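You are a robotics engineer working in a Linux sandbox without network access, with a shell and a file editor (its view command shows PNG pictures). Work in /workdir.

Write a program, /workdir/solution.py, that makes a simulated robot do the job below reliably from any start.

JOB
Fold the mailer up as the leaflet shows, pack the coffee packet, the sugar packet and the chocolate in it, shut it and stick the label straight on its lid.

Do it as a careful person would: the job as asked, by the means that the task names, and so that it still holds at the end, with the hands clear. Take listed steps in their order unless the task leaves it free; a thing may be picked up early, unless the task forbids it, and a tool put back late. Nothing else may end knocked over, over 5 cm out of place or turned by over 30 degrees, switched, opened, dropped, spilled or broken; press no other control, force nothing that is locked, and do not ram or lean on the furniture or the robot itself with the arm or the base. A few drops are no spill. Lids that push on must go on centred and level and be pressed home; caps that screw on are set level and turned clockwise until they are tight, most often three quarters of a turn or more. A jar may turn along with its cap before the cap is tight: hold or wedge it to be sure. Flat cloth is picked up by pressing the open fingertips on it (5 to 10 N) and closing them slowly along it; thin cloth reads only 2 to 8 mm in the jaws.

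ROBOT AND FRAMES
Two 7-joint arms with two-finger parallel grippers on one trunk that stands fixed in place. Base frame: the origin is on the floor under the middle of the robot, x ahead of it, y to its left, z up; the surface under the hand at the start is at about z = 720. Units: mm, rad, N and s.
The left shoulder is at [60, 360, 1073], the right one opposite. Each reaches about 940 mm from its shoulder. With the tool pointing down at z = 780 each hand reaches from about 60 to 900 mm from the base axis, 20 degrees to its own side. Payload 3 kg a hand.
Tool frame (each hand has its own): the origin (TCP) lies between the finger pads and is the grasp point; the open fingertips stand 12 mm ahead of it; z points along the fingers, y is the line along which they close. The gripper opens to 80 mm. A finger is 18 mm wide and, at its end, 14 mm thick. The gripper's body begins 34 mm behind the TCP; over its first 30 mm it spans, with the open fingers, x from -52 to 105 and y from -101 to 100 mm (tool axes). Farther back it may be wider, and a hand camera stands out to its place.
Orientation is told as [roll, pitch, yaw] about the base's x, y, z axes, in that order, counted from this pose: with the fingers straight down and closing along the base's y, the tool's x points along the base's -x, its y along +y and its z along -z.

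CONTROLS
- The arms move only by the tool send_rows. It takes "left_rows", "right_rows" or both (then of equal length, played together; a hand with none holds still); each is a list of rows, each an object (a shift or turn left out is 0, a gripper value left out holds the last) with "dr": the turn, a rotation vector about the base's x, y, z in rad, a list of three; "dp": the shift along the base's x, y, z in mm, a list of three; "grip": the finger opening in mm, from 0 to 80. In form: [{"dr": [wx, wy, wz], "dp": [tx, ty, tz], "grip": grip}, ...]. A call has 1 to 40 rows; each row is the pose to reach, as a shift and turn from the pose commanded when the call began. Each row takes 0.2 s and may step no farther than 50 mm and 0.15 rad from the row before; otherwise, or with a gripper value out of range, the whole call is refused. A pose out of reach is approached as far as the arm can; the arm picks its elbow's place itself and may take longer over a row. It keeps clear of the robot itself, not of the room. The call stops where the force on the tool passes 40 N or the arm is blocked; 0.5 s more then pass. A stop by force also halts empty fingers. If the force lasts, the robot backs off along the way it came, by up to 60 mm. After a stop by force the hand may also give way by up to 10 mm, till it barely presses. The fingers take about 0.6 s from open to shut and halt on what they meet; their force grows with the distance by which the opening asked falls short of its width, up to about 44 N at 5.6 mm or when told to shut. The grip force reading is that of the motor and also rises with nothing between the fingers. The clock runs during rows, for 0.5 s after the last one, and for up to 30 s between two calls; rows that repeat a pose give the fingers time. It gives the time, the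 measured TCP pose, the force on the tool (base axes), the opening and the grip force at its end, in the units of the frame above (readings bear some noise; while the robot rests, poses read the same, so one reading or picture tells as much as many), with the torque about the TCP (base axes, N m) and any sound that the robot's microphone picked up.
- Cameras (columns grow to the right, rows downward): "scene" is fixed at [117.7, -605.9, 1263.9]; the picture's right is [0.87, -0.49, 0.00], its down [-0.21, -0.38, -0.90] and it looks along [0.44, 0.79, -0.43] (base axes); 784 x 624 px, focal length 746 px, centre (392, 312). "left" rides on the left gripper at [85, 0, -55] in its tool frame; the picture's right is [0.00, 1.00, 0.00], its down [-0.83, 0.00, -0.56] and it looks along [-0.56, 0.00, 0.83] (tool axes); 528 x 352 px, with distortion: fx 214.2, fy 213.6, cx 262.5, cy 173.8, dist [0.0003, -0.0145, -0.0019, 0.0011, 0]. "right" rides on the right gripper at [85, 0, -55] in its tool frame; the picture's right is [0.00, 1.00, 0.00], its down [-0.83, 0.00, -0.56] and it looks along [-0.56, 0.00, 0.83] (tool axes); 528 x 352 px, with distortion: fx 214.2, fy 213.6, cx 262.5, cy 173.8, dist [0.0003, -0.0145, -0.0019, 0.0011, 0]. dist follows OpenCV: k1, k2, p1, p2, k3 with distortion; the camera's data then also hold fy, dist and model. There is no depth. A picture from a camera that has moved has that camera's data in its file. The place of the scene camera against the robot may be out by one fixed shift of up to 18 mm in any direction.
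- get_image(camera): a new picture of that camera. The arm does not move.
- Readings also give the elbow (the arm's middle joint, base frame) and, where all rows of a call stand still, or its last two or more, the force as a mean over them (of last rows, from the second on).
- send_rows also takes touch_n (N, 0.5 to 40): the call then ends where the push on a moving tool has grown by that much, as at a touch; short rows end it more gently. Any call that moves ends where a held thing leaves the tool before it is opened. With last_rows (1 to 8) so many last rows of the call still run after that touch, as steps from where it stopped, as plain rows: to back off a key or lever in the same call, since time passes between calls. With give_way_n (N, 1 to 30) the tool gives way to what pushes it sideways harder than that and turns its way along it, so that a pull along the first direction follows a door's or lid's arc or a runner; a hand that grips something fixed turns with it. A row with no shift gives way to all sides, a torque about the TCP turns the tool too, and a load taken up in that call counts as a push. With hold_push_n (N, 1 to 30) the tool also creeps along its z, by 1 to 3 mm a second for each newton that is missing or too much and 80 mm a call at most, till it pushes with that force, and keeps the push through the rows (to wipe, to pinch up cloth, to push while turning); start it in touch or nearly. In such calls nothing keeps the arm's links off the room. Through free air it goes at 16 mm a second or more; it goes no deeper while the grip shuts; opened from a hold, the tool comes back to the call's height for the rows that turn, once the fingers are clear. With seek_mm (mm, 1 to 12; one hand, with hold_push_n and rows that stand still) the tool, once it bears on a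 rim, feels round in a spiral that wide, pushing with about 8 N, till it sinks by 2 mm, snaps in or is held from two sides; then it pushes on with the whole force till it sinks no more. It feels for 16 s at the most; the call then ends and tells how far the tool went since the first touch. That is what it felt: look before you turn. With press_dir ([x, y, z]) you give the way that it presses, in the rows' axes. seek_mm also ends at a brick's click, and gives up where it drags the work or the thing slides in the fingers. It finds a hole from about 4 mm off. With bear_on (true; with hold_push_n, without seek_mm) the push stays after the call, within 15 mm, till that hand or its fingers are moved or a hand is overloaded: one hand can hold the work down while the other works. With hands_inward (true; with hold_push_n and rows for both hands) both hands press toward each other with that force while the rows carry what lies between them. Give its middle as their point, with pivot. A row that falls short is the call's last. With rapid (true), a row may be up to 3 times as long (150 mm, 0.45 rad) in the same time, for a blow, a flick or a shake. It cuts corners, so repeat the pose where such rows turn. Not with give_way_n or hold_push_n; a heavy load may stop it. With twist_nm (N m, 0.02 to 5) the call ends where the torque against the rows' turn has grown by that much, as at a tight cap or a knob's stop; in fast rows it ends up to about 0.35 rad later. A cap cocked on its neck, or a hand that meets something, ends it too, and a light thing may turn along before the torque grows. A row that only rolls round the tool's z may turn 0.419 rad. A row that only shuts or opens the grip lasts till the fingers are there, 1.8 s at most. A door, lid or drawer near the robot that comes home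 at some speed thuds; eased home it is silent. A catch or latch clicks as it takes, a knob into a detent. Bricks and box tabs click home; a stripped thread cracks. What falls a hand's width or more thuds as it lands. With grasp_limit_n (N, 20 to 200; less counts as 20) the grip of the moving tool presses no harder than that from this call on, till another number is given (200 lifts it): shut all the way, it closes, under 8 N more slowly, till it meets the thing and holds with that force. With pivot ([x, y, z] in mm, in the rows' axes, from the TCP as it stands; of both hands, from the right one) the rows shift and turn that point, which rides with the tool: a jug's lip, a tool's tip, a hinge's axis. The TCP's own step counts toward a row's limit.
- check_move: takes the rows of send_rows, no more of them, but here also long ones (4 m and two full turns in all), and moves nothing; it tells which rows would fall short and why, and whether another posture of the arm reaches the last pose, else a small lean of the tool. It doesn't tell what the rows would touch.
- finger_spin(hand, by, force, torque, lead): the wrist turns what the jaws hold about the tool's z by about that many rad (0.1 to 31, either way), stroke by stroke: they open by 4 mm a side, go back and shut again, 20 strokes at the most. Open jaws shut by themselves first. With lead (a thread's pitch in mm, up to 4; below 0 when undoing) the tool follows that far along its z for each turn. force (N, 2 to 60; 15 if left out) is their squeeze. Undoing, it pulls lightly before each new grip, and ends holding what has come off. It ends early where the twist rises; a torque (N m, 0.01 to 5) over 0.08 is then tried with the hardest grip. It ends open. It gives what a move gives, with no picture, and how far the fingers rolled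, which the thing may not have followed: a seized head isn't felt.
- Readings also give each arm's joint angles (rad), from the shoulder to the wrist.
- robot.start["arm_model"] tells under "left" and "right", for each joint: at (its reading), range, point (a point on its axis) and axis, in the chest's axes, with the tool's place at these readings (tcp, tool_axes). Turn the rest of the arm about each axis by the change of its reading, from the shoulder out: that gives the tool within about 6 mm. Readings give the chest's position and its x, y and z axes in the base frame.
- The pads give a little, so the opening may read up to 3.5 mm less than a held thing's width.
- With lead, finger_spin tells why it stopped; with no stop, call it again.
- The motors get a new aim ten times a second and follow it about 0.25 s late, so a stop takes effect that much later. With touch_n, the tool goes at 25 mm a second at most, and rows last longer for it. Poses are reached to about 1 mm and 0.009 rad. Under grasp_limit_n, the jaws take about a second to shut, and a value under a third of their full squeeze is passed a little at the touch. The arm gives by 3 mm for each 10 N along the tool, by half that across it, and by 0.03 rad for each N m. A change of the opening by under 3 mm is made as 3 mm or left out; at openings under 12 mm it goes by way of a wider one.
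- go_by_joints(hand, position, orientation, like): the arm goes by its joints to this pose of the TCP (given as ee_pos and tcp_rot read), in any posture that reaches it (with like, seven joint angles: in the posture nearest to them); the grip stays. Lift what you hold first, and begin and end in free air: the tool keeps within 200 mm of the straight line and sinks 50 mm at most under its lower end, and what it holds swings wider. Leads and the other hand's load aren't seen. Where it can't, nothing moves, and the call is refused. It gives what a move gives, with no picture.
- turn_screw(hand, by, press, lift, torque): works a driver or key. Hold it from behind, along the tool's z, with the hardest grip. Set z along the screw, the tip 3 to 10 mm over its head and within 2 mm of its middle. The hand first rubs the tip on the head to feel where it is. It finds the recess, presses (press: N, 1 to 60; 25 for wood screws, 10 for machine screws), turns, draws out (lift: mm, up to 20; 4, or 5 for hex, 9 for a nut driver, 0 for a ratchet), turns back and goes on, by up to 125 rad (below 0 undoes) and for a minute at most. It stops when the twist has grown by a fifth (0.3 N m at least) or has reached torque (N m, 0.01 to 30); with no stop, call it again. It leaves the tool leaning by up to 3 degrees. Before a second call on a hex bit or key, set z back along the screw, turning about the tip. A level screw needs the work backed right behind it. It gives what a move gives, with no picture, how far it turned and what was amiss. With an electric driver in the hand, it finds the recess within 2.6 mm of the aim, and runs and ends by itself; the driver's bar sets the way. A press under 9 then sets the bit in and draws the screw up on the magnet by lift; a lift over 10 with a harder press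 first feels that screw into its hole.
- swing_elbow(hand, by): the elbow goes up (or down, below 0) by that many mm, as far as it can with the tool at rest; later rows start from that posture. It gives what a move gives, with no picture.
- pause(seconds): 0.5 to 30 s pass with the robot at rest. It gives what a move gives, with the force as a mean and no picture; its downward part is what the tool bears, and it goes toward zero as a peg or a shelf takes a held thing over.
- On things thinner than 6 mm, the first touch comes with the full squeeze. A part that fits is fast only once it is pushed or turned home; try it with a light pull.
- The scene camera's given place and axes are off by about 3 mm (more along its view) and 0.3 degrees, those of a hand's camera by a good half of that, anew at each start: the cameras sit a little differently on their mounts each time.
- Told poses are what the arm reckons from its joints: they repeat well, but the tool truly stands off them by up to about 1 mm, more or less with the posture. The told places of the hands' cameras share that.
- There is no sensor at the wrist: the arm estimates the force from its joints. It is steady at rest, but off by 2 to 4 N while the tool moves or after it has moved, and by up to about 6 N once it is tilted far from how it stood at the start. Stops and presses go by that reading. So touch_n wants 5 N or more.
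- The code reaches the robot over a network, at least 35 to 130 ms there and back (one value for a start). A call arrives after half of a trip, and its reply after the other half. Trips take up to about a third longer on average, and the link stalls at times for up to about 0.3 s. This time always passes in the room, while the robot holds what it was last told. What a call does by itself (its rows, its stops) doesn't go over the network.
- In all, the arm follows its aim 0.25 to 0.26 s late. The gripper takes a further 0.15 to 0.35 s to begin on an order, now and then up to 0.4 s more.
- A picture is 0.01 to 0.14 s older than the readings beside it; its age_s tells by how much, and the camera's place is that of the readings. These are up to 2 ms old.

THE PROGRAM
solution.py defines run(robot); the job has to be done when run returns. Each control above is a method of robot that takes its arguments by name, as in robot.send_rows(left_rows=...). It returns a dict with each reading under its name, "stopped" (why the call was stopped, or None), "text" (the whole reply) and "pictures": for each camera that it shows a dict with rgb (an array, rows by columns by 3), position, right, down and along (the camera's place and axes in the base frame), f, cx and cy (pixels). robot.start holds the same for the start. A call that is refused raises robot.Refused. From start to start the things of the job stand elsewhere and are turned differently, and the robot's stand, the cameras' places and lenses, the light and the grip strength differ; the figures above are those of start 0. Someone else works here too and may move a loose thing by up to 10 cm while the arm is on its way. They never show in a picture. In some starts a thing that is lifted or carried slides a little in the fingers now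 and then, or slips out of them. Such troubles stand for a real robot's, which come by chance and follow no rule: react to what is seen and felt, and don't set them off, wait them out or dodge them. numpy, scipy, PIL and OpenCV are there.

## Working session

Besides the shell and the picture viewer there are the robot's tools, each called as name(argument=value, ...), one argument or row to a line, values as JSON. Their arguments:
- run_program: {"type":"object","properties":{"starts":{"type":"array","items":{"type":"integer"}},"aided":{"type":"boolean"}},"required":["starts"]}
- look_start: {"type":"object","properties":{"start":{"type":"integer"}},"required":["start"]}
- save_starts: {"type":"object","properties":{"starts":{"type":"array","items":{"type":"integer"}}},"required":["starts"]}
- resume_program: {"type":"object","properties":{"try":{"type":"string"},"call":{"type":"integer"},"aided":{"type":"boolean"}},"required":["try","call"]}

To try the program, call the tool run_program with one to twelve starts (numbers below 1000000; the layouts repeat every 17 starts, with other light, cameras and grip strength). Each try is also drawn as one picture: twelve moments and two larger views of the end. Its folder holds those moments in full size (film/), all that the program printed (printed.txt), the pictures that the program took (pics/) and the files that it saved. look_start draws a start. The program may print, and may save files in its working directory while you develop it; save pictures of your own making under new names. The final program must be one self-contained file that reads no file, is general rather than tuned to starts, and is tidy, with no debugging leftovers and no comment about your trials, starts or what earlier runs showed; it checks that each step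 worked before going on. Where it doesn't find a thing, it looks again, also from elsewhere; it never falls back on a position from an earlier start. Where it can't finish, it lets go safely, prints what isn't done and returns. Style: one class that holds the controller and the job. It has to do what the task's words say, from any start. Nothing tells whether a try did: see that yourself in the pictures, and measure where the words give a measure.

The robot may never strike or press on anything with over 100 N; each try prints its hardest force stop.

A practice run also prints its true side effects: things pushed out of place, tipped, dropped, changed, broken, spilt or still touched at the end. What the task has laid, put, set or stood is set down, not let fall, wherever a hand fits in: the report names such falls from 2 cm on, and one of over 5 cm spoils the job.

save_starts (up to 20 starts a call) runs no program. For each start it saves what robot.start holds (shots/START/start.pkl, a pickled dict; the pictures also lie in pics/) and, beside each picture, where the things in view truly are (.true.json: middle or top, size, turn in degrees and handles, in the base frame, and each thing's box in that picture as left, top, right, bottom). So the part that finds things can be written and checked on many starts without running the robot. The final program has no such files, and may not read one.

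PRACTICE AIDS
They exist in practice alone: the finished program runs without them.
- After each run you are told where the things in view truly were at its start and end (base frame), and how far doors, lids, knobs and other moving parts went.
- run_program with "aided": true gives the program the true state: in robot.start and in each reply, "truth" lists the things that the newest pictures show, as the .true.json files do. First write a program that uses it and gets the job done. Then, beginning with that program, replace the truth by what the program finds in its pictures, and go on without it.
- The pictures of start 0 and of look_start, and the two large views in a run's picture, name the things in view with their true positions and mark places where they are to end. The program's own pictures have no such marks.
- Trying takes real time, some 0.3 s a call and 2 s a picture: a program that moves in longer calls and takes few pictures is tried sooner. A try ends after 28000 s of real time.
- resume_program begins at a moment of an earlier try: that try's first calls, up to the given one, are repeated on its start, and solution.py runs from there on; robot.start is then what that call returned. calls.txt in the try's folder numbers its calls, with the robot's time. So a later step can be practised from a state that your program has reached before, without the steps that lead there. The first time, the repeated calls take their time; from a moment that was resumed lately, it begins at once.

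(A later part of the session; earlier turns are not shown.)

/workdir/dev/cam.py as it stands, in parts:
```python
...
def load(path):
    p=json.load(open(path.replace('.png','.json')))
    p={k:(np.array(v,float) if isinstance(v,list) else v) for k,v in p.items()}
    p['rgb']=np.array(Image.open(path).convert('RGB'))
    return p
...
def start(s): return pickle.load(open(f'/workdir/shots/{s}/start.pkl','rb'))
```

View /workdir/view/lay.png

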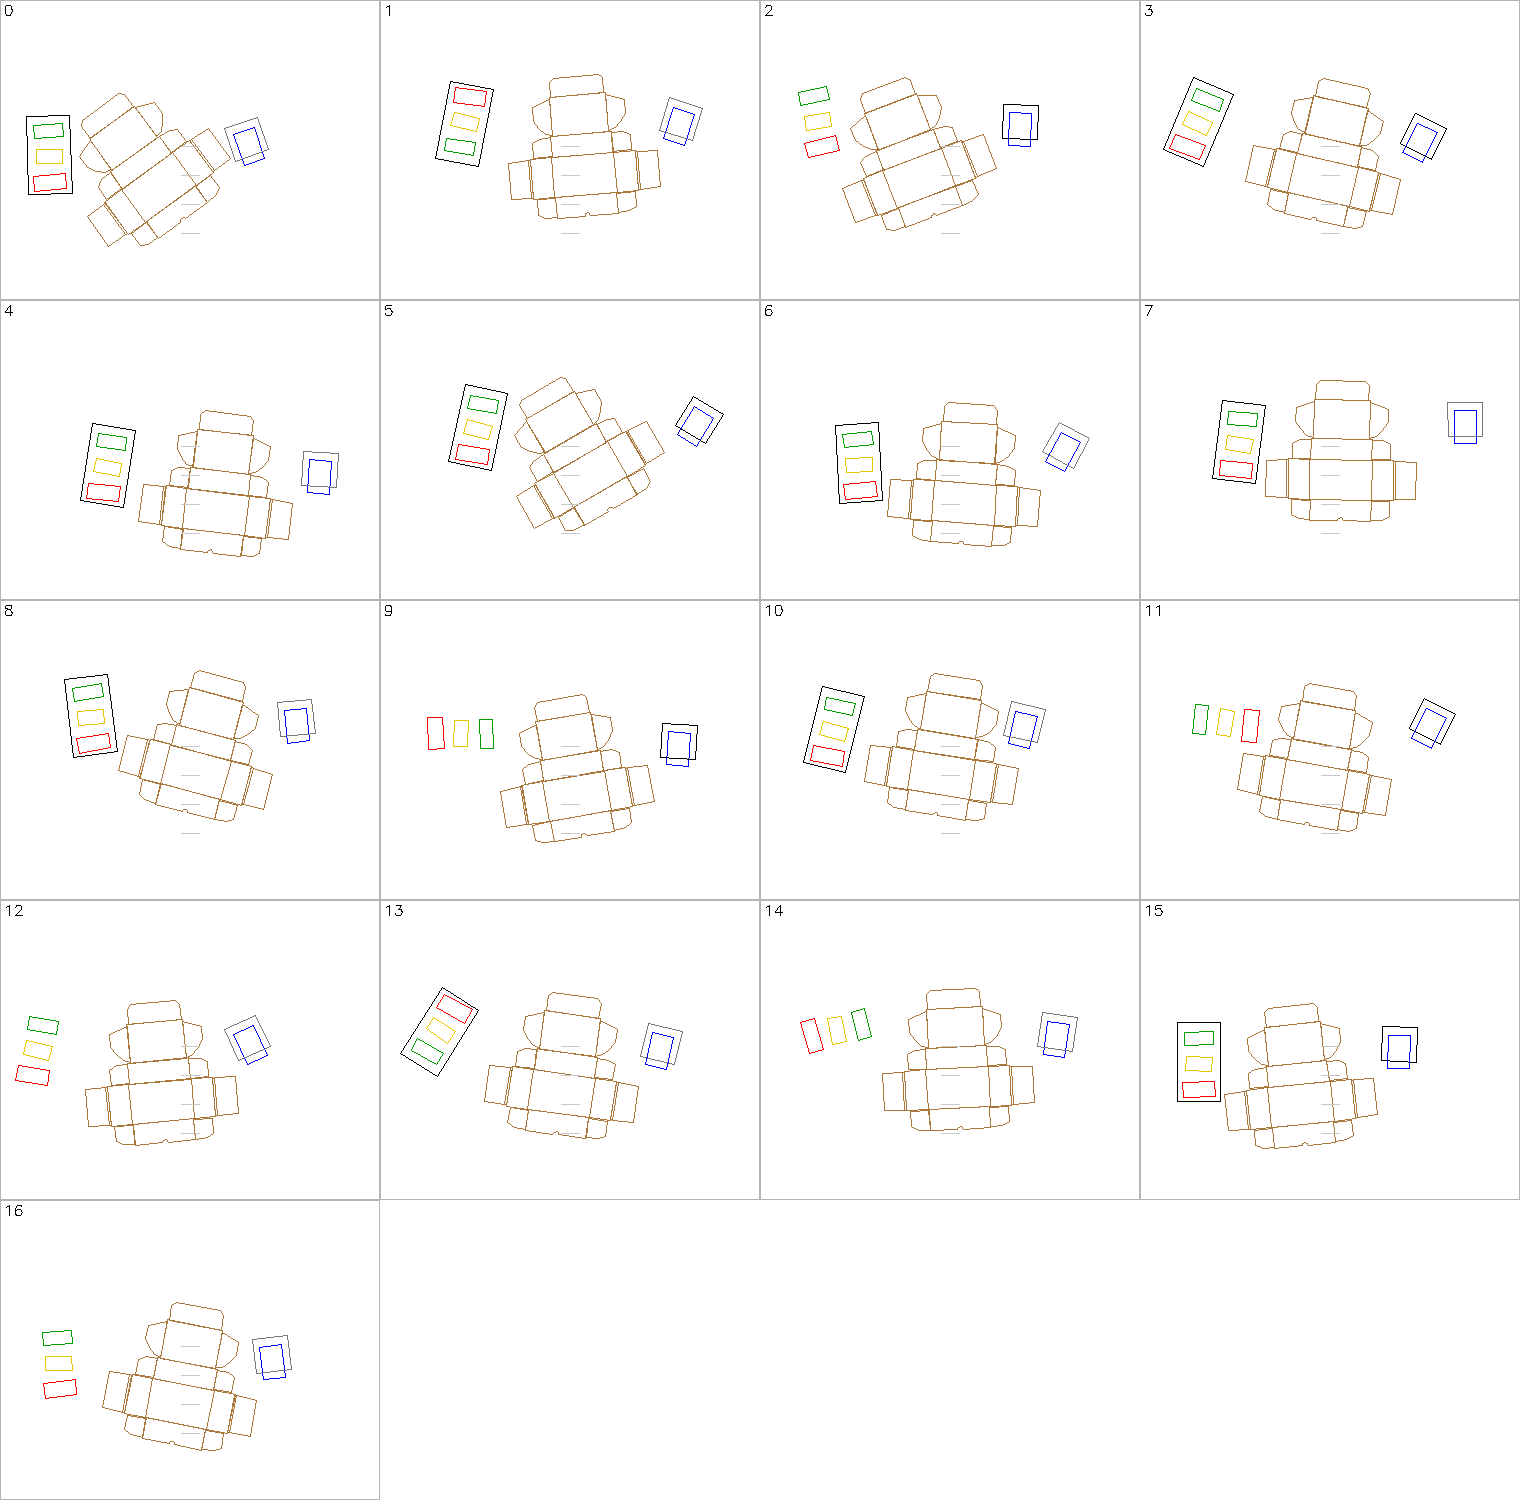

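```bash
cd /workdir; for r in 065 068 070 071; do stat -c '%y %n' runs/${r}_start7/solution.py runs/${r}_start7/film.png; done; ls runs/071_start7/pics | head -5; python - <<'E'
exec(open('dev/cam.py').read())
import glob
F=[f'shots/{s}/pics/000_right.png' for s in (0,3,9,13)]+[sorted(glob.glob('runs/%s_start7/pics/*_%s.png'%(r,c)))[k] for r,c,k in (('059','left',3),('065','left',-1),('070','right',-8),('071','left',-12))]
rows=[]
for f in F:
    im=cv2.GaussianBlur(load(f)['rgb'].astype(np.float32),(0,0),1.0)+2
    c=np.log(im[...,1]/im[...,2]); c2=np.log(im[...,0]/im[...,2])
    v=cv2.applyColorMap(np.clip(c2/1.6*255,0,255).astype(np.uint8),cv2.COLORMAP_TURBO)[...,::-1]
    rows.append(cv2.resize(np.vstack([load(f)['rgb'],v]),None,fx=.66,fy=.66,interpolation=cv2.INTER_AREA))
Image.fromarray(np.vstack([np.hstack(rows[:4]),np.hstack(rows[4:])])).save('view/a.png')
E
```

```text
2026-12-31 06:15:14.449050137 +0000 runs/065_start7/solution.py
1970-01-01 00:00:00.000000000 +0000 runs/065_start7/film.png
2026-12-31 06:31:22.193948427 +0000 runs/068_start7/solution.py
1970-01-01 00:00:00.000000000 +0000 runs/068_start7/film.png
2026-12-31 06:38:11.196108547 +0000 runs/070_start7/solution.py
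1970-01-01 00:00:00.000000000 +0000 runs/070_start7/film.png
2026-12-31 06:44:19.578618079 +0000 runs/071_start7/solution.py
1970-01-01 00:00:00.000000000 +0000 runs/071_start7/film.png
554_right.json
554_right.png
555_scene.json
555_scene.png
556_left.json
```

View /workdir/view/a.png

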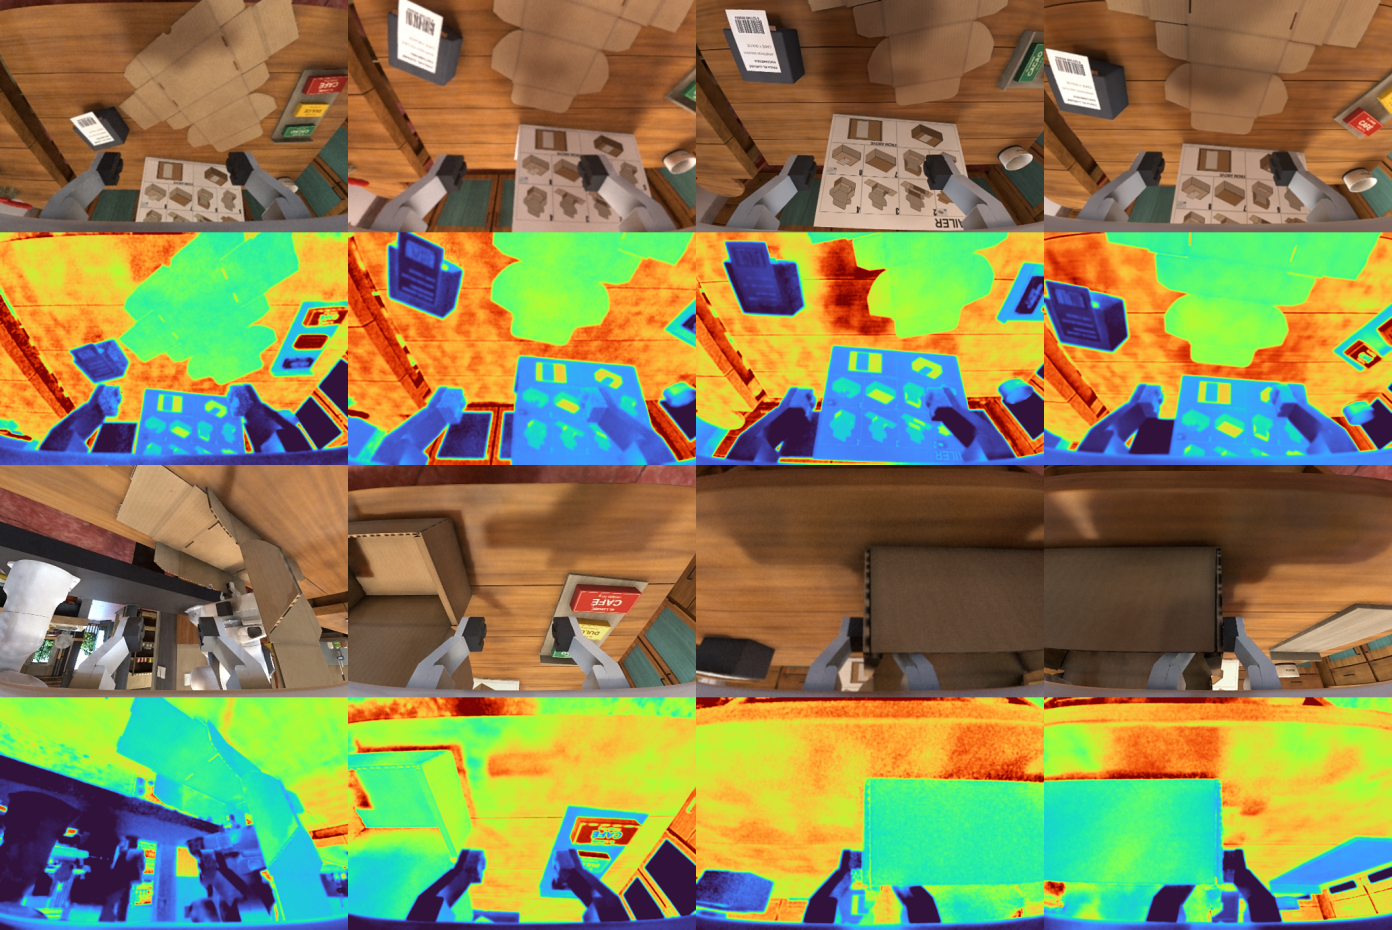

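```bash
cd /workdir; cat runs/057_start7/printed.txt | cut -c1-170 | head -40; python - <<'E'
exec(open('dev/cam.py').read())
for s in range(17):
    st=start(s); print(s,st['left_ee_pos'],np.round(st['left_tcp_rot'],1),st['right_ee_pos'],np.round(st['right_tcp_rot'],1),st['chest position'],st['pictures']['right']['rgb'].shape,st['pictures']['right']['f'])
print(st.keys()); print(st['pictures']['right'].keys())
E
```

```text
  at [485.3 -36.1] -91.4 z 721.0 tilt 0 {}
edge 340.5
  at [425.  -36.3] -90.0 z 722.0 tilt 0 {}
  at [433.7 -36. ] -89.7 z 722.0 tilt 0 {}
seesaw t35 [425.3 -35.9 756.6] [ 22.    0.  -89.8] front=-6
let go t42 [427.2 -36.4 749.6] [ 15.1   3.1 -88.9] fearR=3 wingL=2
press [ 4.6  0.9 21.9] [-0.5  0.6 17.1] 2
held t48 [424.  -37.2 719.5] [  0.    0.  -90.5] back=18 wingL=20 lid=9
100 t53 [424.  -37.2 719.5] [  0.    0.  -90.5] back=99 wingL=10 lid=7
rest t67 [424.  -37.  719.5] [  0.    0.  -90.6] back=52 wingL=8
press [ 1.5 -2.7 14.7] [238.1   9.8  15.4] 1
held t76 [422.  -37.9 719.6] [ -0.1  -0.4 -90. ] back=51 wingL=8
137 t80 [422.2 -37.6 720.5] [  0.    0.  -90.3] back=136 bearR=-2 bearL=-2 wingL=10 lid=10
alone t82 [420.8 -37.  719.5] [  0.    0.  -89.2] back=136 bearR=-3 bearL=-3 wingL=10 lid=8
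CLR press f+/back:10.8 f-/back:10.8
147 t90 [416.  -36.2 719.5] [  0.    0.  -88.4] back=140 bearR=-7 bearL=-7 wingL=8 lid=2
[-0.1  3.7  7.8]
152 t92 [415.  -36.2 719.5] [  0.    0.  -88.4] back=145 bearR=-17 bearL=-17 wingL=8 lid=2
[ 1.   5.2 16.6]
154 t93 [415.  -36.2 719.5] [  0.    0.  -88.4] back=149 bearR=-27 bearL=-27 wingL=8 lid=2
[ 1.3  8.6 23.2]
held t110 [415.  -36.2 719.5] [  0.    0.  -88.4] back=152 bearR=-44 bearL=-41 wingL=8 lid=2
alone t114 [413.  -36.1 720.5] [  0.    0.  -87.4] back=136 bearR=-24 bearL=-21 wingL=8 lid=2
press [ 3.1 -4.5 17.5] [237.8  10.   15.2] 1
rest t127 [409.  -36.  720.2] [ -0.4  -0.1 -85.1] back=92 bearR=-24 bearL=-21 wingL=8 lid=2
tipped t147 [478.5 -29.2 796.6] [-72.4  -0.  -84.7] back~92 bearR=-9 bearL=-8 wingL~8 lid~2
  repose right -1.58 0.43 2.06 2.65 -0.78 0.46 -0.56 -> -1.54 0.46 2.02 2.64 -0.83 0.49 -0.53 
pinched t155 [478.6 -28.9 796.1] [-72.1  -0.3 -84.7] back=72 bearR=-9 bearL~-8 wingL~8 lid~2
down t160 [433.4 -32.5 722.9] [ -2.1   0.1 -84.4] back=69 bearR=-10 bearL~-8 wingL~8 front=86
bear right [ 2.7 -2.1 14.4] [ 75.5 -68.4  55.5] 1
set t164 [441.1 -33.6 719.9] [  0.4   0.2 -90.2] back=69 bearR=-10 bearL~-8 wingL~8 front=90
stage1 t176 [464.  -60.8 720.3] [  -0.     0.2 -107. ] back=94 bearR~-10 bearL=32 wingL=8 front=88
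rest t180 [442.8 -35.5 719.9] [  0.3   0.2 -90.7] back=79 bearR=-11 bearL=31 wingL=8 front=89
CLR ear1 f-/bearL:-1.5
STOP stopped in row 5 (left hand): the force on the tool passed its limit at 49 N (the readings are from after the stop); the commanded pose is now the measured one
aborted t184 [446.6 -45.  720.5] [  0.   0. -94.] back=97 bearR=-11 bearL=27 wingL=8 front=89
0 [451.7, 389.9, 1054.0] [ 0. -0. -0.] [408.3, 41.5, 1063.0] [0. 0. 0.] [0.1, 0.1, 1072.9] (352, 528, 3) 214.2
1 [545.8, 269.1, 982.6] [0. 0. 0.] [614.1, -207.2, 1033.2] [0. 0. 0.] [0.1, -0.1, 1072.9] (352, 528, 3) 214.2
2 [489.7, 425.5, 1056.4] [ 0. -0.  0.] [569.6, 12.4, 971.2] [0. 0. 0.] [0.2, -0.1, 1073.1] (352, 528, 3) 214.2
3 [532.5, 364.0, 1062.8] [0. 0. 0.] [662.9, -105.2, 1055.5] [-0.  0.  0.] [0.0, 0.1, 1073.0] (352, 528, 3) 214.2
4 [468.6, 229.3, 1053.0] [0. 0. 0.] [654.3, -233.1, 1058.5] [ 0.  0. -0.] [-0.1, 0.0, 1073.1] (352, 528, 3) 214.2
5 [561.5, 294.2, 1050.5] [0. 0. 0.] [568.9, -232.9, 963.7] [0. 0. 0.] [-0.1, 0.1, 1072.9] (352, 528, 3) 214.2
6 [494.5, 303.5, 980.7] [0. 0. 0.] [574.6, -149.4, 1020.1] [ 0. -0.  0.] [-0.0, -0.0, 1073.0] (352, 528, 3) 214.2
7 [533.3, 305.6, 967.6] [0. 0. 0.] [509.9, -146.0, 993.9] [0. 0. 0.] [0.1, -0.2, 1072.8] (352, 528, 3) 214.2
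8 [610.4, 317.3, 1014.3] [0. 0. 0.] [571.9, -160.4, 1034.2] [0. 0. 0.] [0.0, 0.0, 1072.9] (352, 528, 3) 214.2
9 [453.0, 284.8, 1050.2] [0. 0. 0.] [636.9, -141.2, 1055.6] [0. 0. 0.] [-0.1, 0.1, 1073.2] (352, 528, 3) 214.2
10 [526.7, 438.7, 1008.7] [0. 0. 0.] [516.2, -85.1, 1027.3] [0. 0. 0.] [-0.1, 0.1, 1072.9] (352, 528, 3) 214.2
11 [416.3, 350.2, 1024.3] [0. 0. 0.] [649.2, -169.1, 1031.8] [ 0. -0.  0.] [-0.1, -0.0, 1073.0] (352, 528, 3) 214.2
12 [402.0, 386.9, 1000.7] [0. 0. 0.] [527.0, 16.2, 984.8] [0. 0. 0.] [-0.1, 0.0, 1072.9] (352, 528, 3) 214.2
13 [491.3, 487.1, 1005.8] [0. 0. 0.] [568.2, -23.8, 1001.0] [0. 0. 0.] [-0.1, -0.0, 1073.1] (352, 528, 3) 214.2
14 [552.4, 424.7, 1062.8] [0. 0. 0.] [507.7, -76.8, 1017.3] [-0.  0. -0.] [-0.2, 0.2, 1073.1] (352, 528, 3) 214.2
15 [399.6, 407.5, 974.7] [0. 0. 0.] [673.6, -30.7, 995.5] [0. 0. 0.] [-0.0, 0.0, 1072.9] (352, 528, 3) 214.2
16 [387.9, 381.9, 1014.8] [ 0.  0. -0.] [524.0, -46.9, 991.4] [0. 0. 0.] [-0.1, 0.1, 1073.1] (352, 528, 3) 214.2
dict_keys(['stopped', 'text', 'time', 'left_ee_pos', 'left_tcp_rot', 'left_contact_force', 'left_wrist_torque', 'left_gripper_width', 'left_gripper_force', 'left_joint angles', 'left_elbow', 'right_ee_pos', 'right_tcp_rot', 'right_contact_force', 'right_wrist_torque', 'right_gripper_width', 'right_gripper_force', 'right_joint angles', 'right_elbow', 'chest position', 'chest axes', 'pictures', 'arm_model'])
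dict_keys(['position', 'right', 'down', 'along', 'f', 'cx', 'cy', 'fy', 'dist', 'model', 'age_s', 'rgb'])
```

View /workdir/runs/057_start7/film.png

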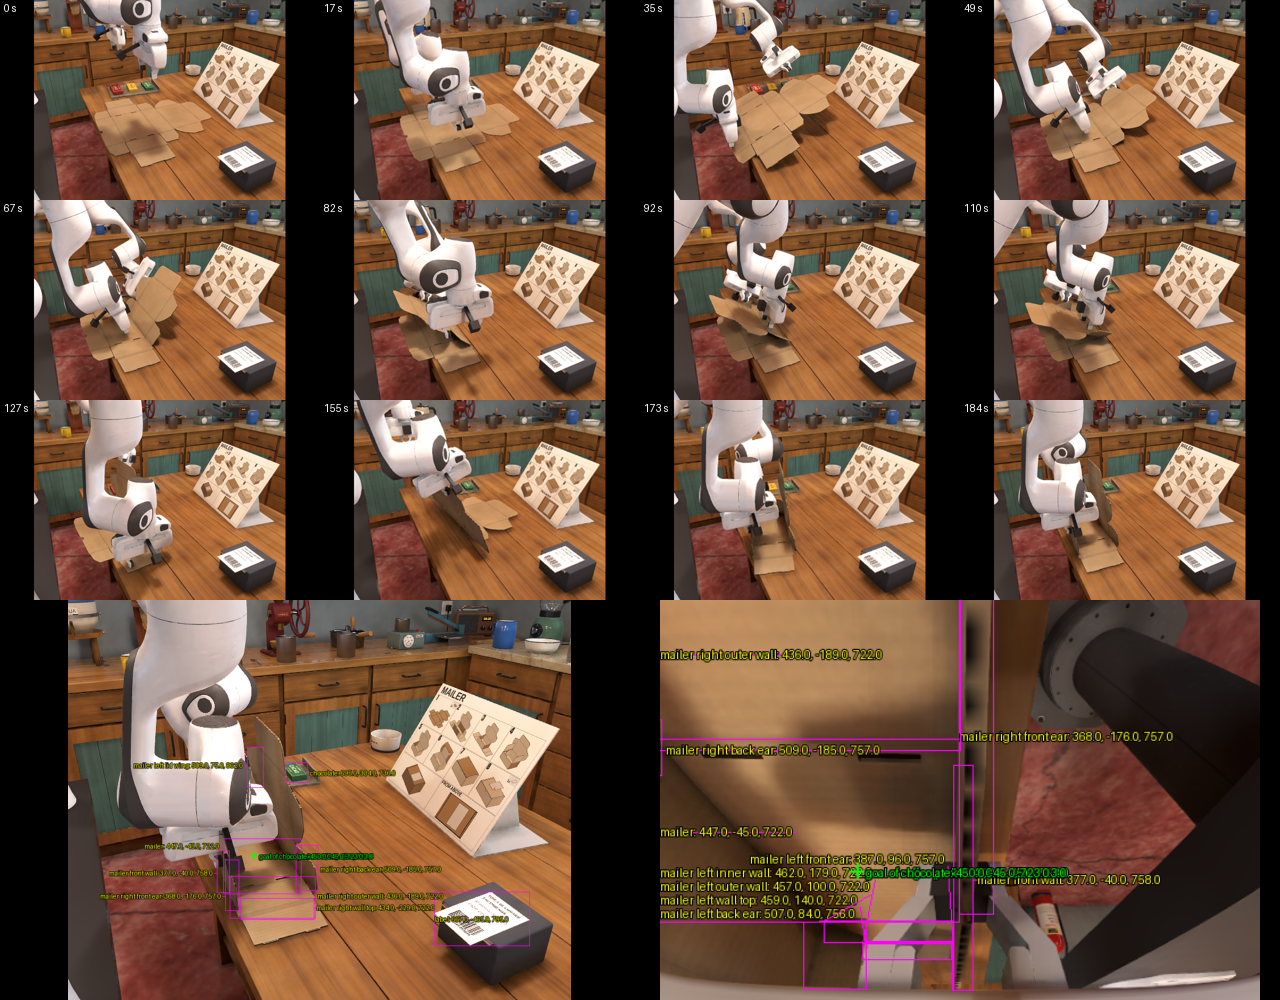

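```bash
cd /workdir; ls; ls dev; wc -l dev/*.py; cat dev/base.py dev/geo.py
```

```text
dev
pics
runs
shots
solution.py
start0
view
base.py
cam.py
clr.py
e024.py
e1.py
geo.py
kin.py
lib.py
log1.pkl
mk.sh
model.py
mont.py
opt.py
opt1.py
opt2.py
s1.py
s2.py
s3.py
s4.py
s5.py
s6.py
s7.py
t1.py
t2.py
t3.py
tail.sh
  144 dev/base.py
   38 dev/cam.py
   62 dev/clr.py
   29 dev/e024.py
   13 dev/e1.py
  107 dev/geo.py
   35 dev/kin.py
    7 dev/lib.py
    3 dev/model.py
   12 dev/mont.py
   18 dev/opt.py
   42 dev/opt1.py
   30 dev/opt2.py
   40 dev/s1.py
   32 dev/s2.py
   55 dev/s3.py
   57 dev/s4.py
   19 dev/s5.py
   42 dev/s6.py
    2 dev/s7.py
   11 dev/t1.py
    8 dev/t2.py
   12 dev/t3.py
  818 total
import numpy as np, cv2, pickle
from scipy.spatial.transform import Rotation as Rot
R0 = np.diag([-1.0, 1.0, -1.0])
np.set_printoptions(suppress=True, linewidth=200, precision=1)
def unit(v):
    v = np.asarray(v, float); return v / np.linalg.norm(v)
def rpy(r): return Rot.from_euler('xyz', r).as_matrix() @ R0
def axes(z, x):
    z = unit(z); x = np.asarray(x, float); x = unit(x - z * (x @ z))
    return np.c_[x, np.cross(z, x), z]
MODEL = {'left': {'at': [0.09041, -0.06336, 0.02443, 2.43683, 0.00192, 0.76812, 0.11345], 'range': [[-2.86234, 2.86234], [-1.72788, 1.72788], [-2.86234, 2.86234], [0.10472, 3.03687], [-2.86234, 2.86234], [-0.57596, 3.12414], [-3.64774, 2.07694]], 'point': [[60.0, 360.0, 0.0], [60.0, 360.0, 0.0], [40.1, 361.8, 315.4], [121.9, 352.4, 320.6], [445.9, 315.4, 101.7], [445.9, 315.4, 101.7], [533.3, 305.4, -5.3]], 'axis': [[0.0, 0.0, -1.0], [0.0902, 0.9959, 0.0], [0.063, -0.0057, -0.998], [0.1145, 0.9934, 0.0015], [-0.6903, 0.0785, 0.7193], [0.1132, 0.9936, 0.0003], [-0.0001, -0.0003, 1.0]], 'slides': [False, False, False, False, False, False, False],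 'tcp': [533.4, 305.4, -105.3], 'tool_axes': [[-1.0, 0.0, -0.0001], [0.0, 1.0, 0.0003], [0.0001, 0.0003, -1.0]]}, 'right': {'at': [0.36844, -0.04782, 0.07505, 2.34031, 0.00436, 0.8484, 0.44], 'range': [[-2.86234, 2.86234], [-1.72788, 1.72788], [-2.86234, 2.86234], [0.10472, 3.03687], [-2.86234, 2.86234], [-0.57596, 3.12414], [-3.64774, 2.07694]], 'point': [[60.0, -360.0, 0.0], [60.0, -360.0, 0.0], [45.9, -365.4, 315.6], [120.3, -330.1, 319.6], [430.2, -183.7, 127.8], [430.2, -183.7, 127.8], [509.9, -146.2, 20.8]], 'axis': [[0.0, 0.0, 1.0], [-0.3601, 0.9329, 0.0], [-0.0446, -0.0172, 0.9989], [-0.429, 0.9033, -0.0036], [0.6791, 0.3198, -0.6607], [-0.4263, 0.9046, -0.0003], [0.0006, 0.0, -1.0]], 'slides': [False, False, False, False, False, False, False], 'tcp': [510.0, -146.2, -79.2], 'tool_axes': [[-1.0, -0.0004, -0.0006], [-0.0004, 1.0, 0.0], [0.0006, 0.0, -1.0]]}}
class Abort(Exception): pass
HULL = np.array([(x, y, z) for b in [((-32,32),(-102,102),(-100,-34)),((-55,-32),(-20,20),(-82,-46)),((75,116),(-17,17),(-82,-48)),((-54,54),(-54,54),(-265,-160))] for x in b[0] for y in b[1] for z in b[2]], float)
class Dev:
    low = False
    def __init__(s, robot):
        s.r = robot; s.last = robot.start; s.cmd = {}; s.loaded = set(); s.model = robot.start.get('arm_model') or MODEL
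        for h in ('left', 'right'): s.cmd[h] = s.pose(h)
    def pose(s, h):
        return np.array(s.last[h + '_ee_pos'], float), rpy(s.last[h + '_tcp_rot'])
    def send(s, paths, **kw):
        # paths: hand -> list of (p,R,grip)
        if len(paths) == 1:
            (h, path), = paths.items()
            full = []; prev = s.cmd[h]
            for q in path: full += s.line(prev, q[:2], q[2], 48, 0.148)[:-1] + [q]; prev = q
            paths = {h: full}
            for o in s.loaded - {h}: paths[o] = [(*s.cmd[o], None)]
        n = max(len(v) for v in paths.values())
        for h, path in paths.items():
            g = s.last[h + '_gripper_width']; prev = s.cmd[h][0]
            for p, R, gg in path:
                g = g if gg is None else gg
                body = (HULL @ R.T + p)[:, 2].min() - 720; tip = (np.array([(x, y * (g / 2 + 14), 12.2) for x in (-9, 9) for y in (-1, 1)]) @ R.T + p)[:, 2].min() - 720
                if body < 2 or (tip < 2 and np.linalg.norm(p - prev) > 3.3 and 'touch_n' not in kw and 'hold_push_n' not in kw and not s.low):
                    print('GUARD', h, p, 'body %.1f tip %.1f' % (body, tip)); raise Abort
                prev = p
        for i in range(0, n, 40):
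            a = {}
            for h, path in paths.items():
                path = list(path) + [path[-1]] * (n - len(path))
                p0, r0 = s.cmd[h]; rows = []
                for p, R, g in path[i:i + 40]:
                    row = {'dp': [float(v) for v in p - p0], 'dr': [float(v) for v in Rot.from_matrix(R @ r0.T).as_rotvec()]}
                    if g is not None: row['grip'] = float(g)
                    rows.append(row)
                a[h + '_rows'] = rows
            s.last = s.r.send_rows(**a, **kw)
            short = [l for l in s.last['text'].split('\n') if 'out of reach' in l]
            for l in s.last['text'].split('\n'):
                if 'sound' in l or 'heard' in l or 'click' in l: print('SOUND', l[:120])
            for h, path in paths.items():
                path = list(path) + [path[-1]] * (n - len(path))
                s.cmd[h] = path[i:i + 40][-1][:2]
                p, R = s.pose(h)
                if ((s.last['stopped'] or short) and len(set(id(q[0]) for q in path)) > 1) or h not in s.loaded: s.cmd[h] = (p, R)
            if short: print('SHORT', short[0][:260])
            if s.last['stopped'] and 'as much as' not in s.last['stopped']: print('STOP', s.last['stopped'][:300]); raise Abort
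            if s.last['stopped'] or short: break
        return s.last
    def line(s, a, b, g=None, step=45, turn=0.14):
        rv = Rot.from_matrix(b[1] @ a[1].T).as_rotvec(); d = np.asarray(b[0], float) - a[0]
        n = max(1, int(np.ceil(max(np.linalg.norm(d) / step, np.linalg.norm(rv) / turn))))
        return [(a[0] + d * k / n, Rot.from_rotvec(rv * k / n).as_matrix() @ a[1], g) for k in range(1, n + 1)]
    def split(s, h, R):
        z = R[:, 2]; ax = np.cross([0, 0, -1], z); n = np.linalg.norm(ax)
        lean = ax / max(n, 1e-9) * np.arctan2(n, -z[2])
        Q = Rot.from_rotvec(-lean).as_matrix() @ R @ R0; yaw = np.arctan2(Q[1, 0], Q[0, 0])
        mid = np.radians(90 if h == 'right' else 10)
        return lean, mid + (yaw - mid + np.pi) % (2 * np.pi) - np.pi
    def way(s, h, a, b, g=None, step=45, turn=0.14):
        (l0, y0), (l1, y1) = s.split(h, a[1]), s.split(h, b[1]); d = np.asarray(b[0], float) - a[0]
        n = max(1, int(np.ceil(max(np.linalg.norm(d) / step, np.hypot(np.linalg.norm(l1 - l0), y1 - y0) / turn * 1.02))))
        while True:
            P = [(a[0] + d * t, Rot.from_rotvec(l0 + (l1 - l0) * t).as_matrix() @ Rot.from_euler('z', y0 + (y1 - y0) * t).as_matrix() @ R0, g) for t in np.arange(n + 1) / n]
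            if max(Rot.from_matrix(u[1] @ v[1].T).magnitude() for u, v in zip(P, P[1:])) <= turn + 0.005: return P[1:]
            n += 1
    def go(s, h, p, R=None, g=None, step=45, turn=0.14, **kw):
        R = s.cmd[h][1] if R is None else R
        return s.send({h: s.way(h, s.cmd[h], (np.array(p, float), R), g, step, turn)}, **kw)
    def pic(s, c):
        r = s.r.get_image(camera=c); s.lastpic = r
        return r['pictures'][c] if 'pictures' in r else r
    def camgo(s, h, campos, along, right):
        along = unit(along); right = unit(np.array(right) - along * (along @ np.array(right))); down = np.cross(along, right)
        C = np.c_[right, down, along]; T = np.array([[0, 1, 0], [-.8263, 0, -.5633], [-.5633, 0, .8263]]).T
        R = Rot.from_matrix(C @ T.T).as_matrix()
        return s.go(h, np.array(campos) - R @ np.array([85, 0, -55.]), R)
    # ---- mailer frame helpers (aided)
    def truth(s, cams=('scene',), show=True):
        T = {}
        for c in cams:
            s.pic(c)
            for t in s.lastpic['truth']: T[t['name']] = t
        if show:
            print('  T', {n.replace('mailer ', ''): t['now'] for n, t in T.items() if 'now' in t and abs(t['now']) > 0.4}, (T['mailer']['centre'], T['mailer']['yaw'], T['mailer']['tilt']) if 'mailer' in T else None)
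        return T
    def setframe(s, c, yaw):
        s.c = np.array([c[0], c[1], 720.]); s.M = Rot.from_euler('z', yaw, degrees=True).as_matrix()
    def W(s, p): return s.c + s.M @ np.array(p, float)
    def WR(s, z, x): return s.M @ axes(z, x)
    def rep(s, h, tag=''):
        p, R = s.pose(h)
        print(tag, h, 't', s.last['time'], 'p', s.M.T @ (p - s.c), 'F', s.M.T @ np.array(s.last[h + '_contact_force']), 'w', s.last[h + '_gripper_width'], 'q', ' '.join('%.1f' % v for v in s.last[h + '_joint angles']))
    def mgo(s, h, p, R=None, **kw):
        return s.go(h, s.W(p), R, **kw)
    def go2(s, L, Rr, step=45, turn=0.14, hold=0, **kw):
        tg = {'left': L, 'right': Rr}; n = 1
        for h in tg:
            t = tg[h]; tg[h] = (s.W(t[0]), s.cmd[h][1] if len(t) < 2 or t[1] is None else t[1], t[2] if len(t) > 2 else None)
            n = max(n, len(s.line(s.cmd[h], tg[h][:2], None, step, turn)))
        paths = {}
        for h in tg:
            a = s.cmd[h]; b = tg[h]; rv = Rot.from_matrix(b[1] @ a[1].T).as_rotvec()
            paths[h] = [(a[0] + (b[0] - a[0]) * k / n, Rot.from_rotvec(rv * k / n).as_matrix() @ a[1], b[2]) for k in list(range(1, n + 1)) + [n] * hold]
        return s.send(paths, **kw)
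    def loc(s, h): return s.M.T @ (s.pose(h)[0] - s.c)
    def chain(s, h, q):
        m = s.model[h]; R = np.eye(3); t = np.zeros(3); P = []; A = []
        for point, axis, turn in zip(m['point'], m['axis'], np.array(q) - m['at']):
            p = R @ point + t; a = R @ unit(axis); P.append(p); A.append(a)
            Q = Rot.from_rotvec(a * turn).as_matrix(); R = Q @ R; t = Q @ (t - p) + p
        chest = np.array(s.last['chest position'])
        return R @ m['tcp'] + t + chest, R @ np.array(m['tool_axes']).T, np.array(P) + chest, np.array(A)
    def joints(s, h, p, R, out):
        sg = 1 if h == 'left' else -1; rng = np.array(s.model[h]['range'])
        best = None
        for q7 in (-2.5, -0.8, 1.0):
            q = np.array([0.2, 0.1, 0.2, 2.4, 0, 0.8, q7])
            for _ in range(60):
                tcp, rot_, P, A = s.chain(h, q); side = sg * unit(np.cross([0, 0, 1], p - 200 * R[:, 2] - P[0]))
                e = np.r_[(p - tcp) / 300, Rot.from_matrix(R @ rot_.T).as_rotvec(), (out - (P[3] - P[0]) @ side) / 300]
                J = np.r_[np.cross(A, tcp - P).T / 300, A.T, [np.cross(A, P[3] - P) @ side / 300 * (np.arange(7) < 3)]]
                dq = J.T @ np.linalg.solve(J @ J.T + 1e-3 * np.eye(7), e)
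                q = np.clip(q + dq * min(1, 0.3 / (np.abs(dq).max() + 1e-9)), rng[:, 0] + 0.05, rng[:, 1] - 0.05)
            cost = 20 * np.linalg.norm(e) + abs(q[4]) * 0.3 + abs(q[6] + 0.8) * 0.05 + max(0, -q[5])
            if best is None or cost < best[0]: best = cost, q
        return best[1]
    def repose(s, h, out=70):
        p, R = s.cmd[h]; q = s.joints(h, p, R, out)
        was = ' '.join('%.2f' % v for v in s.last[h + '_joint angles'])
        try: s.last = s.r.go_by_joints(hand=h, position=[float(v) for v in p], orientation=[float(v) for v in Rot.from_matrix(R @ R0).as_euler('xyz')], like=[float(v) for v in q])
        except s.r.Refused as e: print('  repose refused', h, was, '->', ' '.join('%.2f' % v for v in q), e)
        s.cmd[h] = s.pose(h)
# ---- mailer model (mailer frame: X right, Y toward the lid, z up from the table)
def mirror(half): return half + [(-x, y) for x, y in half[::-1]]
PANELS = {
    'base': (None, None, None, mirror([(108.3, -69), (108.3, 69)])),
    'front': ('base', (0, -69), (0, -1), mirror([(105, -69), (105, -141.5), (10, -141.5), (7, -134.5), (0.1, -131.5)])),
    'back': ('base', (0, 69), (0, 1), mirror([(105, 69), (105, 142)])),
    'lid': ('back', (0, 142), (0, 1), mirror([(96.7, 142), (96.7, 276.6)])),
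    'tuck': ('lid', (0, 276.6), (0, 1), mirror([(91.5, 276.6), (91.5, 328), (78, 342)])),
}
for _s, _n in ((1, 'R'), (-1, 'L')):
    for _name, _par, _x, _poly in (
            ('fear', 'front', 105, [(105, -72), (169, -72), (169, -124), (145, -137), (105, -139)]),
            ('bear', 'back', 105, [(105, 72), (169, 72), (169, 124), (145, 137), (105, 139)]),
            ('wing', 'lid', 96.7, [(96.7, 145), (120, 152), (140, 171), (159, 200), (159, 246), (96.7, 269)]),
            ('outer', 'base', 108.3, [(108.3, -69), (181.2, -69), (181.2, 69), (108.3, 69)]),
            ('top', 'outer' + _n, 181.2, [(181.2, -65.5), (188.1, -65.5), (188.1, 65.5), (181.2, 65.5)]),
            ('inner', 'top' + _n, 188.1, [(188.1, -65.5), (259, -63), (259, 63), (188.1, 65.5)])):
        PANELS[_name + _n] = (_par, (_s * _x, 0), (_s, 0), [(_s * x, y) for x, y in _poly])
def frames(ang):
    """panel -> (R, t) mapping flat coordinates (X, Y, off mid-plane) into the mailer frame"""
    F = {'base': (np.eye(3), np.array([0, 0, 1.5]))}
    for n, (par, piv, out, _) in PANELS.items():
        if par:
            Q = Rot.from_rotvec(np.cross([*out, 0], [0, 0, 1]) * np.radians(ang.get(n, 0))).as_matrix()
            piv = np.array([*piv, 0.]); R, t = F[par]
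            F[n] = (R @ Q, R @ (piv - Q @ piv) + t)
    return F
def spot(ang, panel, p):
    R, t = frames(ang)[panel]; return R @ np.array(p, float) + t
TN = {'front': 'front wall', 'back': 'back wall', 'lid': 'lid', 'tuck': 'tuck flap'}
for _n, _w in (('R', 'right'), ('L', 'left')):
    for _a, _b in (('fear', 'front ear'), ('bear', 'back ear'), ('wing', 'lid wing'), ('outer', 'outer wall'), ('top', 'wall top'), ('inner', 'inner wall')):
        TN[_a + _n] = _w + ' ' + _b
def rot(axis, deg): return Rot.from_rotvec(unit(axis) * np.radians(deg)).as_matrix()
EX, EY, EZ = np.eye(3)
def proj(p, P):
    P = np.atleast_2d(P) - p['position']; z = P @ p['along']; x = P @ p['right'] / z; y = P @ p['down'] / z
    if 'dist' in p:
        k1, k2, p1, p2, k3 = p['dist']; r2 = x * x + y * y; g = 1 + k1 * r2 + k2 * r2 * r2 + k3 * r2 ** 3
        x, y = x * g + 2 * p1 * x * y + p2 * (r2 + 2 * x * x), y * g + p1 * (r2 + 2 * y * y) + 2 * p2 * x * y
    return np.c_[p['f'] * x + p['cx'], p.get('fy', p['f']) * y + p['cy']]
def table_edge(p, ys):
    xs = np.arange(150, 460, 1.0); X, Y = np.meshgrid(xs, ys)
    uv = proj(p, np.c_[X.ravel(), Y.ravel(), np.full(X.size, 720.)]).astype(np.float32).reshape(*X.shape, 2)
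    im = cv2.remap(p['rgb'], uv[..., 0], uv[..., 1], cv2.INTER_LINEAR).astype(float) + 3
    f = np.median(np.log(im[..., 1] / im[..., 2]), 0); g = np.convolve(f, [1] * 8 + [-1] * 8, 'valid')
    return xs[np.argmax(g) + 8] - 0.5
def locate(d, cams=('left', 'right')):
    T = d.truth(cams, False); A = []; B = []
    for k, (x, y) in {'front': (0, -105.25), 'back': (0, 105.5), 'outerL': (-144.7, 0), 'outerR': (144.7, 0)}.items():
        t = T.get('mailer ' + TN[k])
        if t: A.append({'front': (0, -69), 'back': (0, 69), 'outerL': (-108.3, 0), 'outerR': (108.3, 0)}[k]); B.append(t['pivot'][:2])
    A.append((0, 0)); B.append(T['mailer']['centre'][:2]); A = np.array(A); B = np.array(B)
    a = A - A.mean(0); b = B - B.mean(0); yaw = np.arctan2((a[:, 0] * b[:, 1] - a[:, 1] * b[:, 0]).sum(), (a * b).sum())
    if len(A) < 3: yaw = np.radians(T['mailer']['yaw'])
    d.yaw = np.degrees(yaw); d.setframe(B.mean(0) - rot(EZ, d.yaw)[:2, :2] @ A.mean(0), d.yaw)
    d.ang = {**getattr(d, 'ang', {}), **{k: T['mailer ' + n]['now'] for k, n in TN.items() if 'mailer ' + n in T}}
    print('  at', d.c[:2], '%.1f' % d.yaw, 'z', T['mailer']['centre'][2], 'tilt', T['mailer']['tilt'], {k: v for k, v in d.ang.items() if abs(v) > 1.5 and 'mailer ' + TN[k] in T})
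    return T
def drag(d, goal, gyaw):
    for it in range(5):
        e = np.array([goal[0], goal[1], 720]) - d.c; ey = gyaw - d.yaw
        if np.linalg.norm(e) < 4 and abs(ey) < 1.2: return
        pts = {'left': np.array([-140, 30, 0.]), 'right': np.array([140, 30, 0.])}
        RL, RR = d.WR([0, 0, -1], [-1, 0, 0]), d.WR([0, 0, -1], [1, 0, 0])
        d.go2((pts['left'] + [0, 0, 80], RL, 0), (pts['right'] + [0, 0, 80], RR, 0))
        d.go2((pts['left'] + [0, 0, 28],), (pts['right'] + [0, 0, 28],))
        d.go2((pts['left'] + [0, 0, 16.5],), (pts['right'] + [0, 0, 16.5],), step=3)
        d.send({h: [(*d.cmd[h], None)] * 4 for h in pts}, hold_push_n=14, press_dir=[0, 0, -1])
        mv = {h: (np.array([goal[0], goal[1], 720]) + rot(EZ, gyaw) @ pts[h] - d.W(pts[h])) * 1.45 for h in pts}
        k = min(1, 70 / max(np.linalg.norm(v) for v in mv.values())); n = int(max(np.linalg.norm(v) for v in mv.values()) * k / 6) + 1
        for h in pts: d.cmd[h] = d.pose(h)
        d.send({h: [(d.cmd[h][0] + mv[h] * k * i / n, d.cmd[h][1], None) for i in range(1, n + 1)] for h in pts}, hold_push_n=14, press_dir=[0, 0, -1])
        for h in pts: d.cmd[h] = d.pose(h)
        d.go2((pts['left'] + [0, 0, 130],), (pts['right'] + [0, 0, 130],))
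        locate(d)
PIV = {'front': ((0, -69), (-1, 0)), 'back': ((0, 69), (1, 0)), 'outerL': ((-108.3, 0), (0, 1)), 'outerR': ((108.3, 0), (0, -1))}
def see(d, cams=('scene', 'left', 'right'), tag='', keep=False):
    """aided: full pose and angles"""
    T = d.truth(cams, False); A = []; B = []
    for k, (p, ax) in PIV.items():
        t = T.get('mailer ' + TN[k])
        if t:
            for s in (-40, 40): A.append(np.array([*p, 1.5]) + s * np.array([*ax, 0])); B.append(np.array(t['pivot']) + s * np.array(t['axis']))
    if 'mailer' in T: A.append([0, 0, 1.5]); B.append(T['mailer']['centre'])
    d.ang = {**getattr(d, 'ang', {}), **{k: T['mailer ' + n]['now'] for k, n in TN.items() if 'mailer ' + n in T}}
    if len(A) >= 3:
        A = np.array(A, float); B = np.array(B, float)
        Q = Rot.align_vectors(B - B.mean(0), A - A.mean(0))[0].as_matrix(); t = B.mean(0) - Q @ A.mean(0)
        d.full = (Q, t); e = Rot.from_matrix(Q).as_euler('xyz', degrees=True)
        if not keep: d.yaw = e[2]; d.setframe(t, e[2])
        print(tag, 't%.0f' % d.last['time'], t, e, ' '.join('%s%s%.0f' % (k, '=' if 'mailer ' + TN[k] in T else '~', v) for k, v in d.ang.items() if abs(v) > 1.5))
    else: print(tag, 'no pose', d.ang)
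    return T
def force(d, h): return d.M.T @ np.array(d.last[h + '_contact_force'])
def press(d, h, p, R, g=None, n=18):
    d.loaded.discard(h)
    d.mgo(h, [p[0], p[1], 90], R, g=g); d.mgo(h, [p[0], p[1], 26]); f0 = force(d, h)[2]
    d.mgo(h, [p[0], p[1], 10], step=2, touch_n=8); d.loaded.add(h)
    for k in range(3):
        f = force(d, h)[2] - f0
        if f > n - 3: break
        d.go(h, d.cmd[h][0] - [0, 0, (n - f) / 3.0], step=2)
    print('press', force(d, h), d.loc(h), k)
def free(d, h, up=70):
    d.go(h, d.cmd[h][0] + [0, 0, up]); d.loaded.discard(h); d.cmd[h] = d.pose(h)
def wait(d, s): d.send({h: [(*d.cmd[h], None)] * int(s * 5) for h in d.cmd})
```

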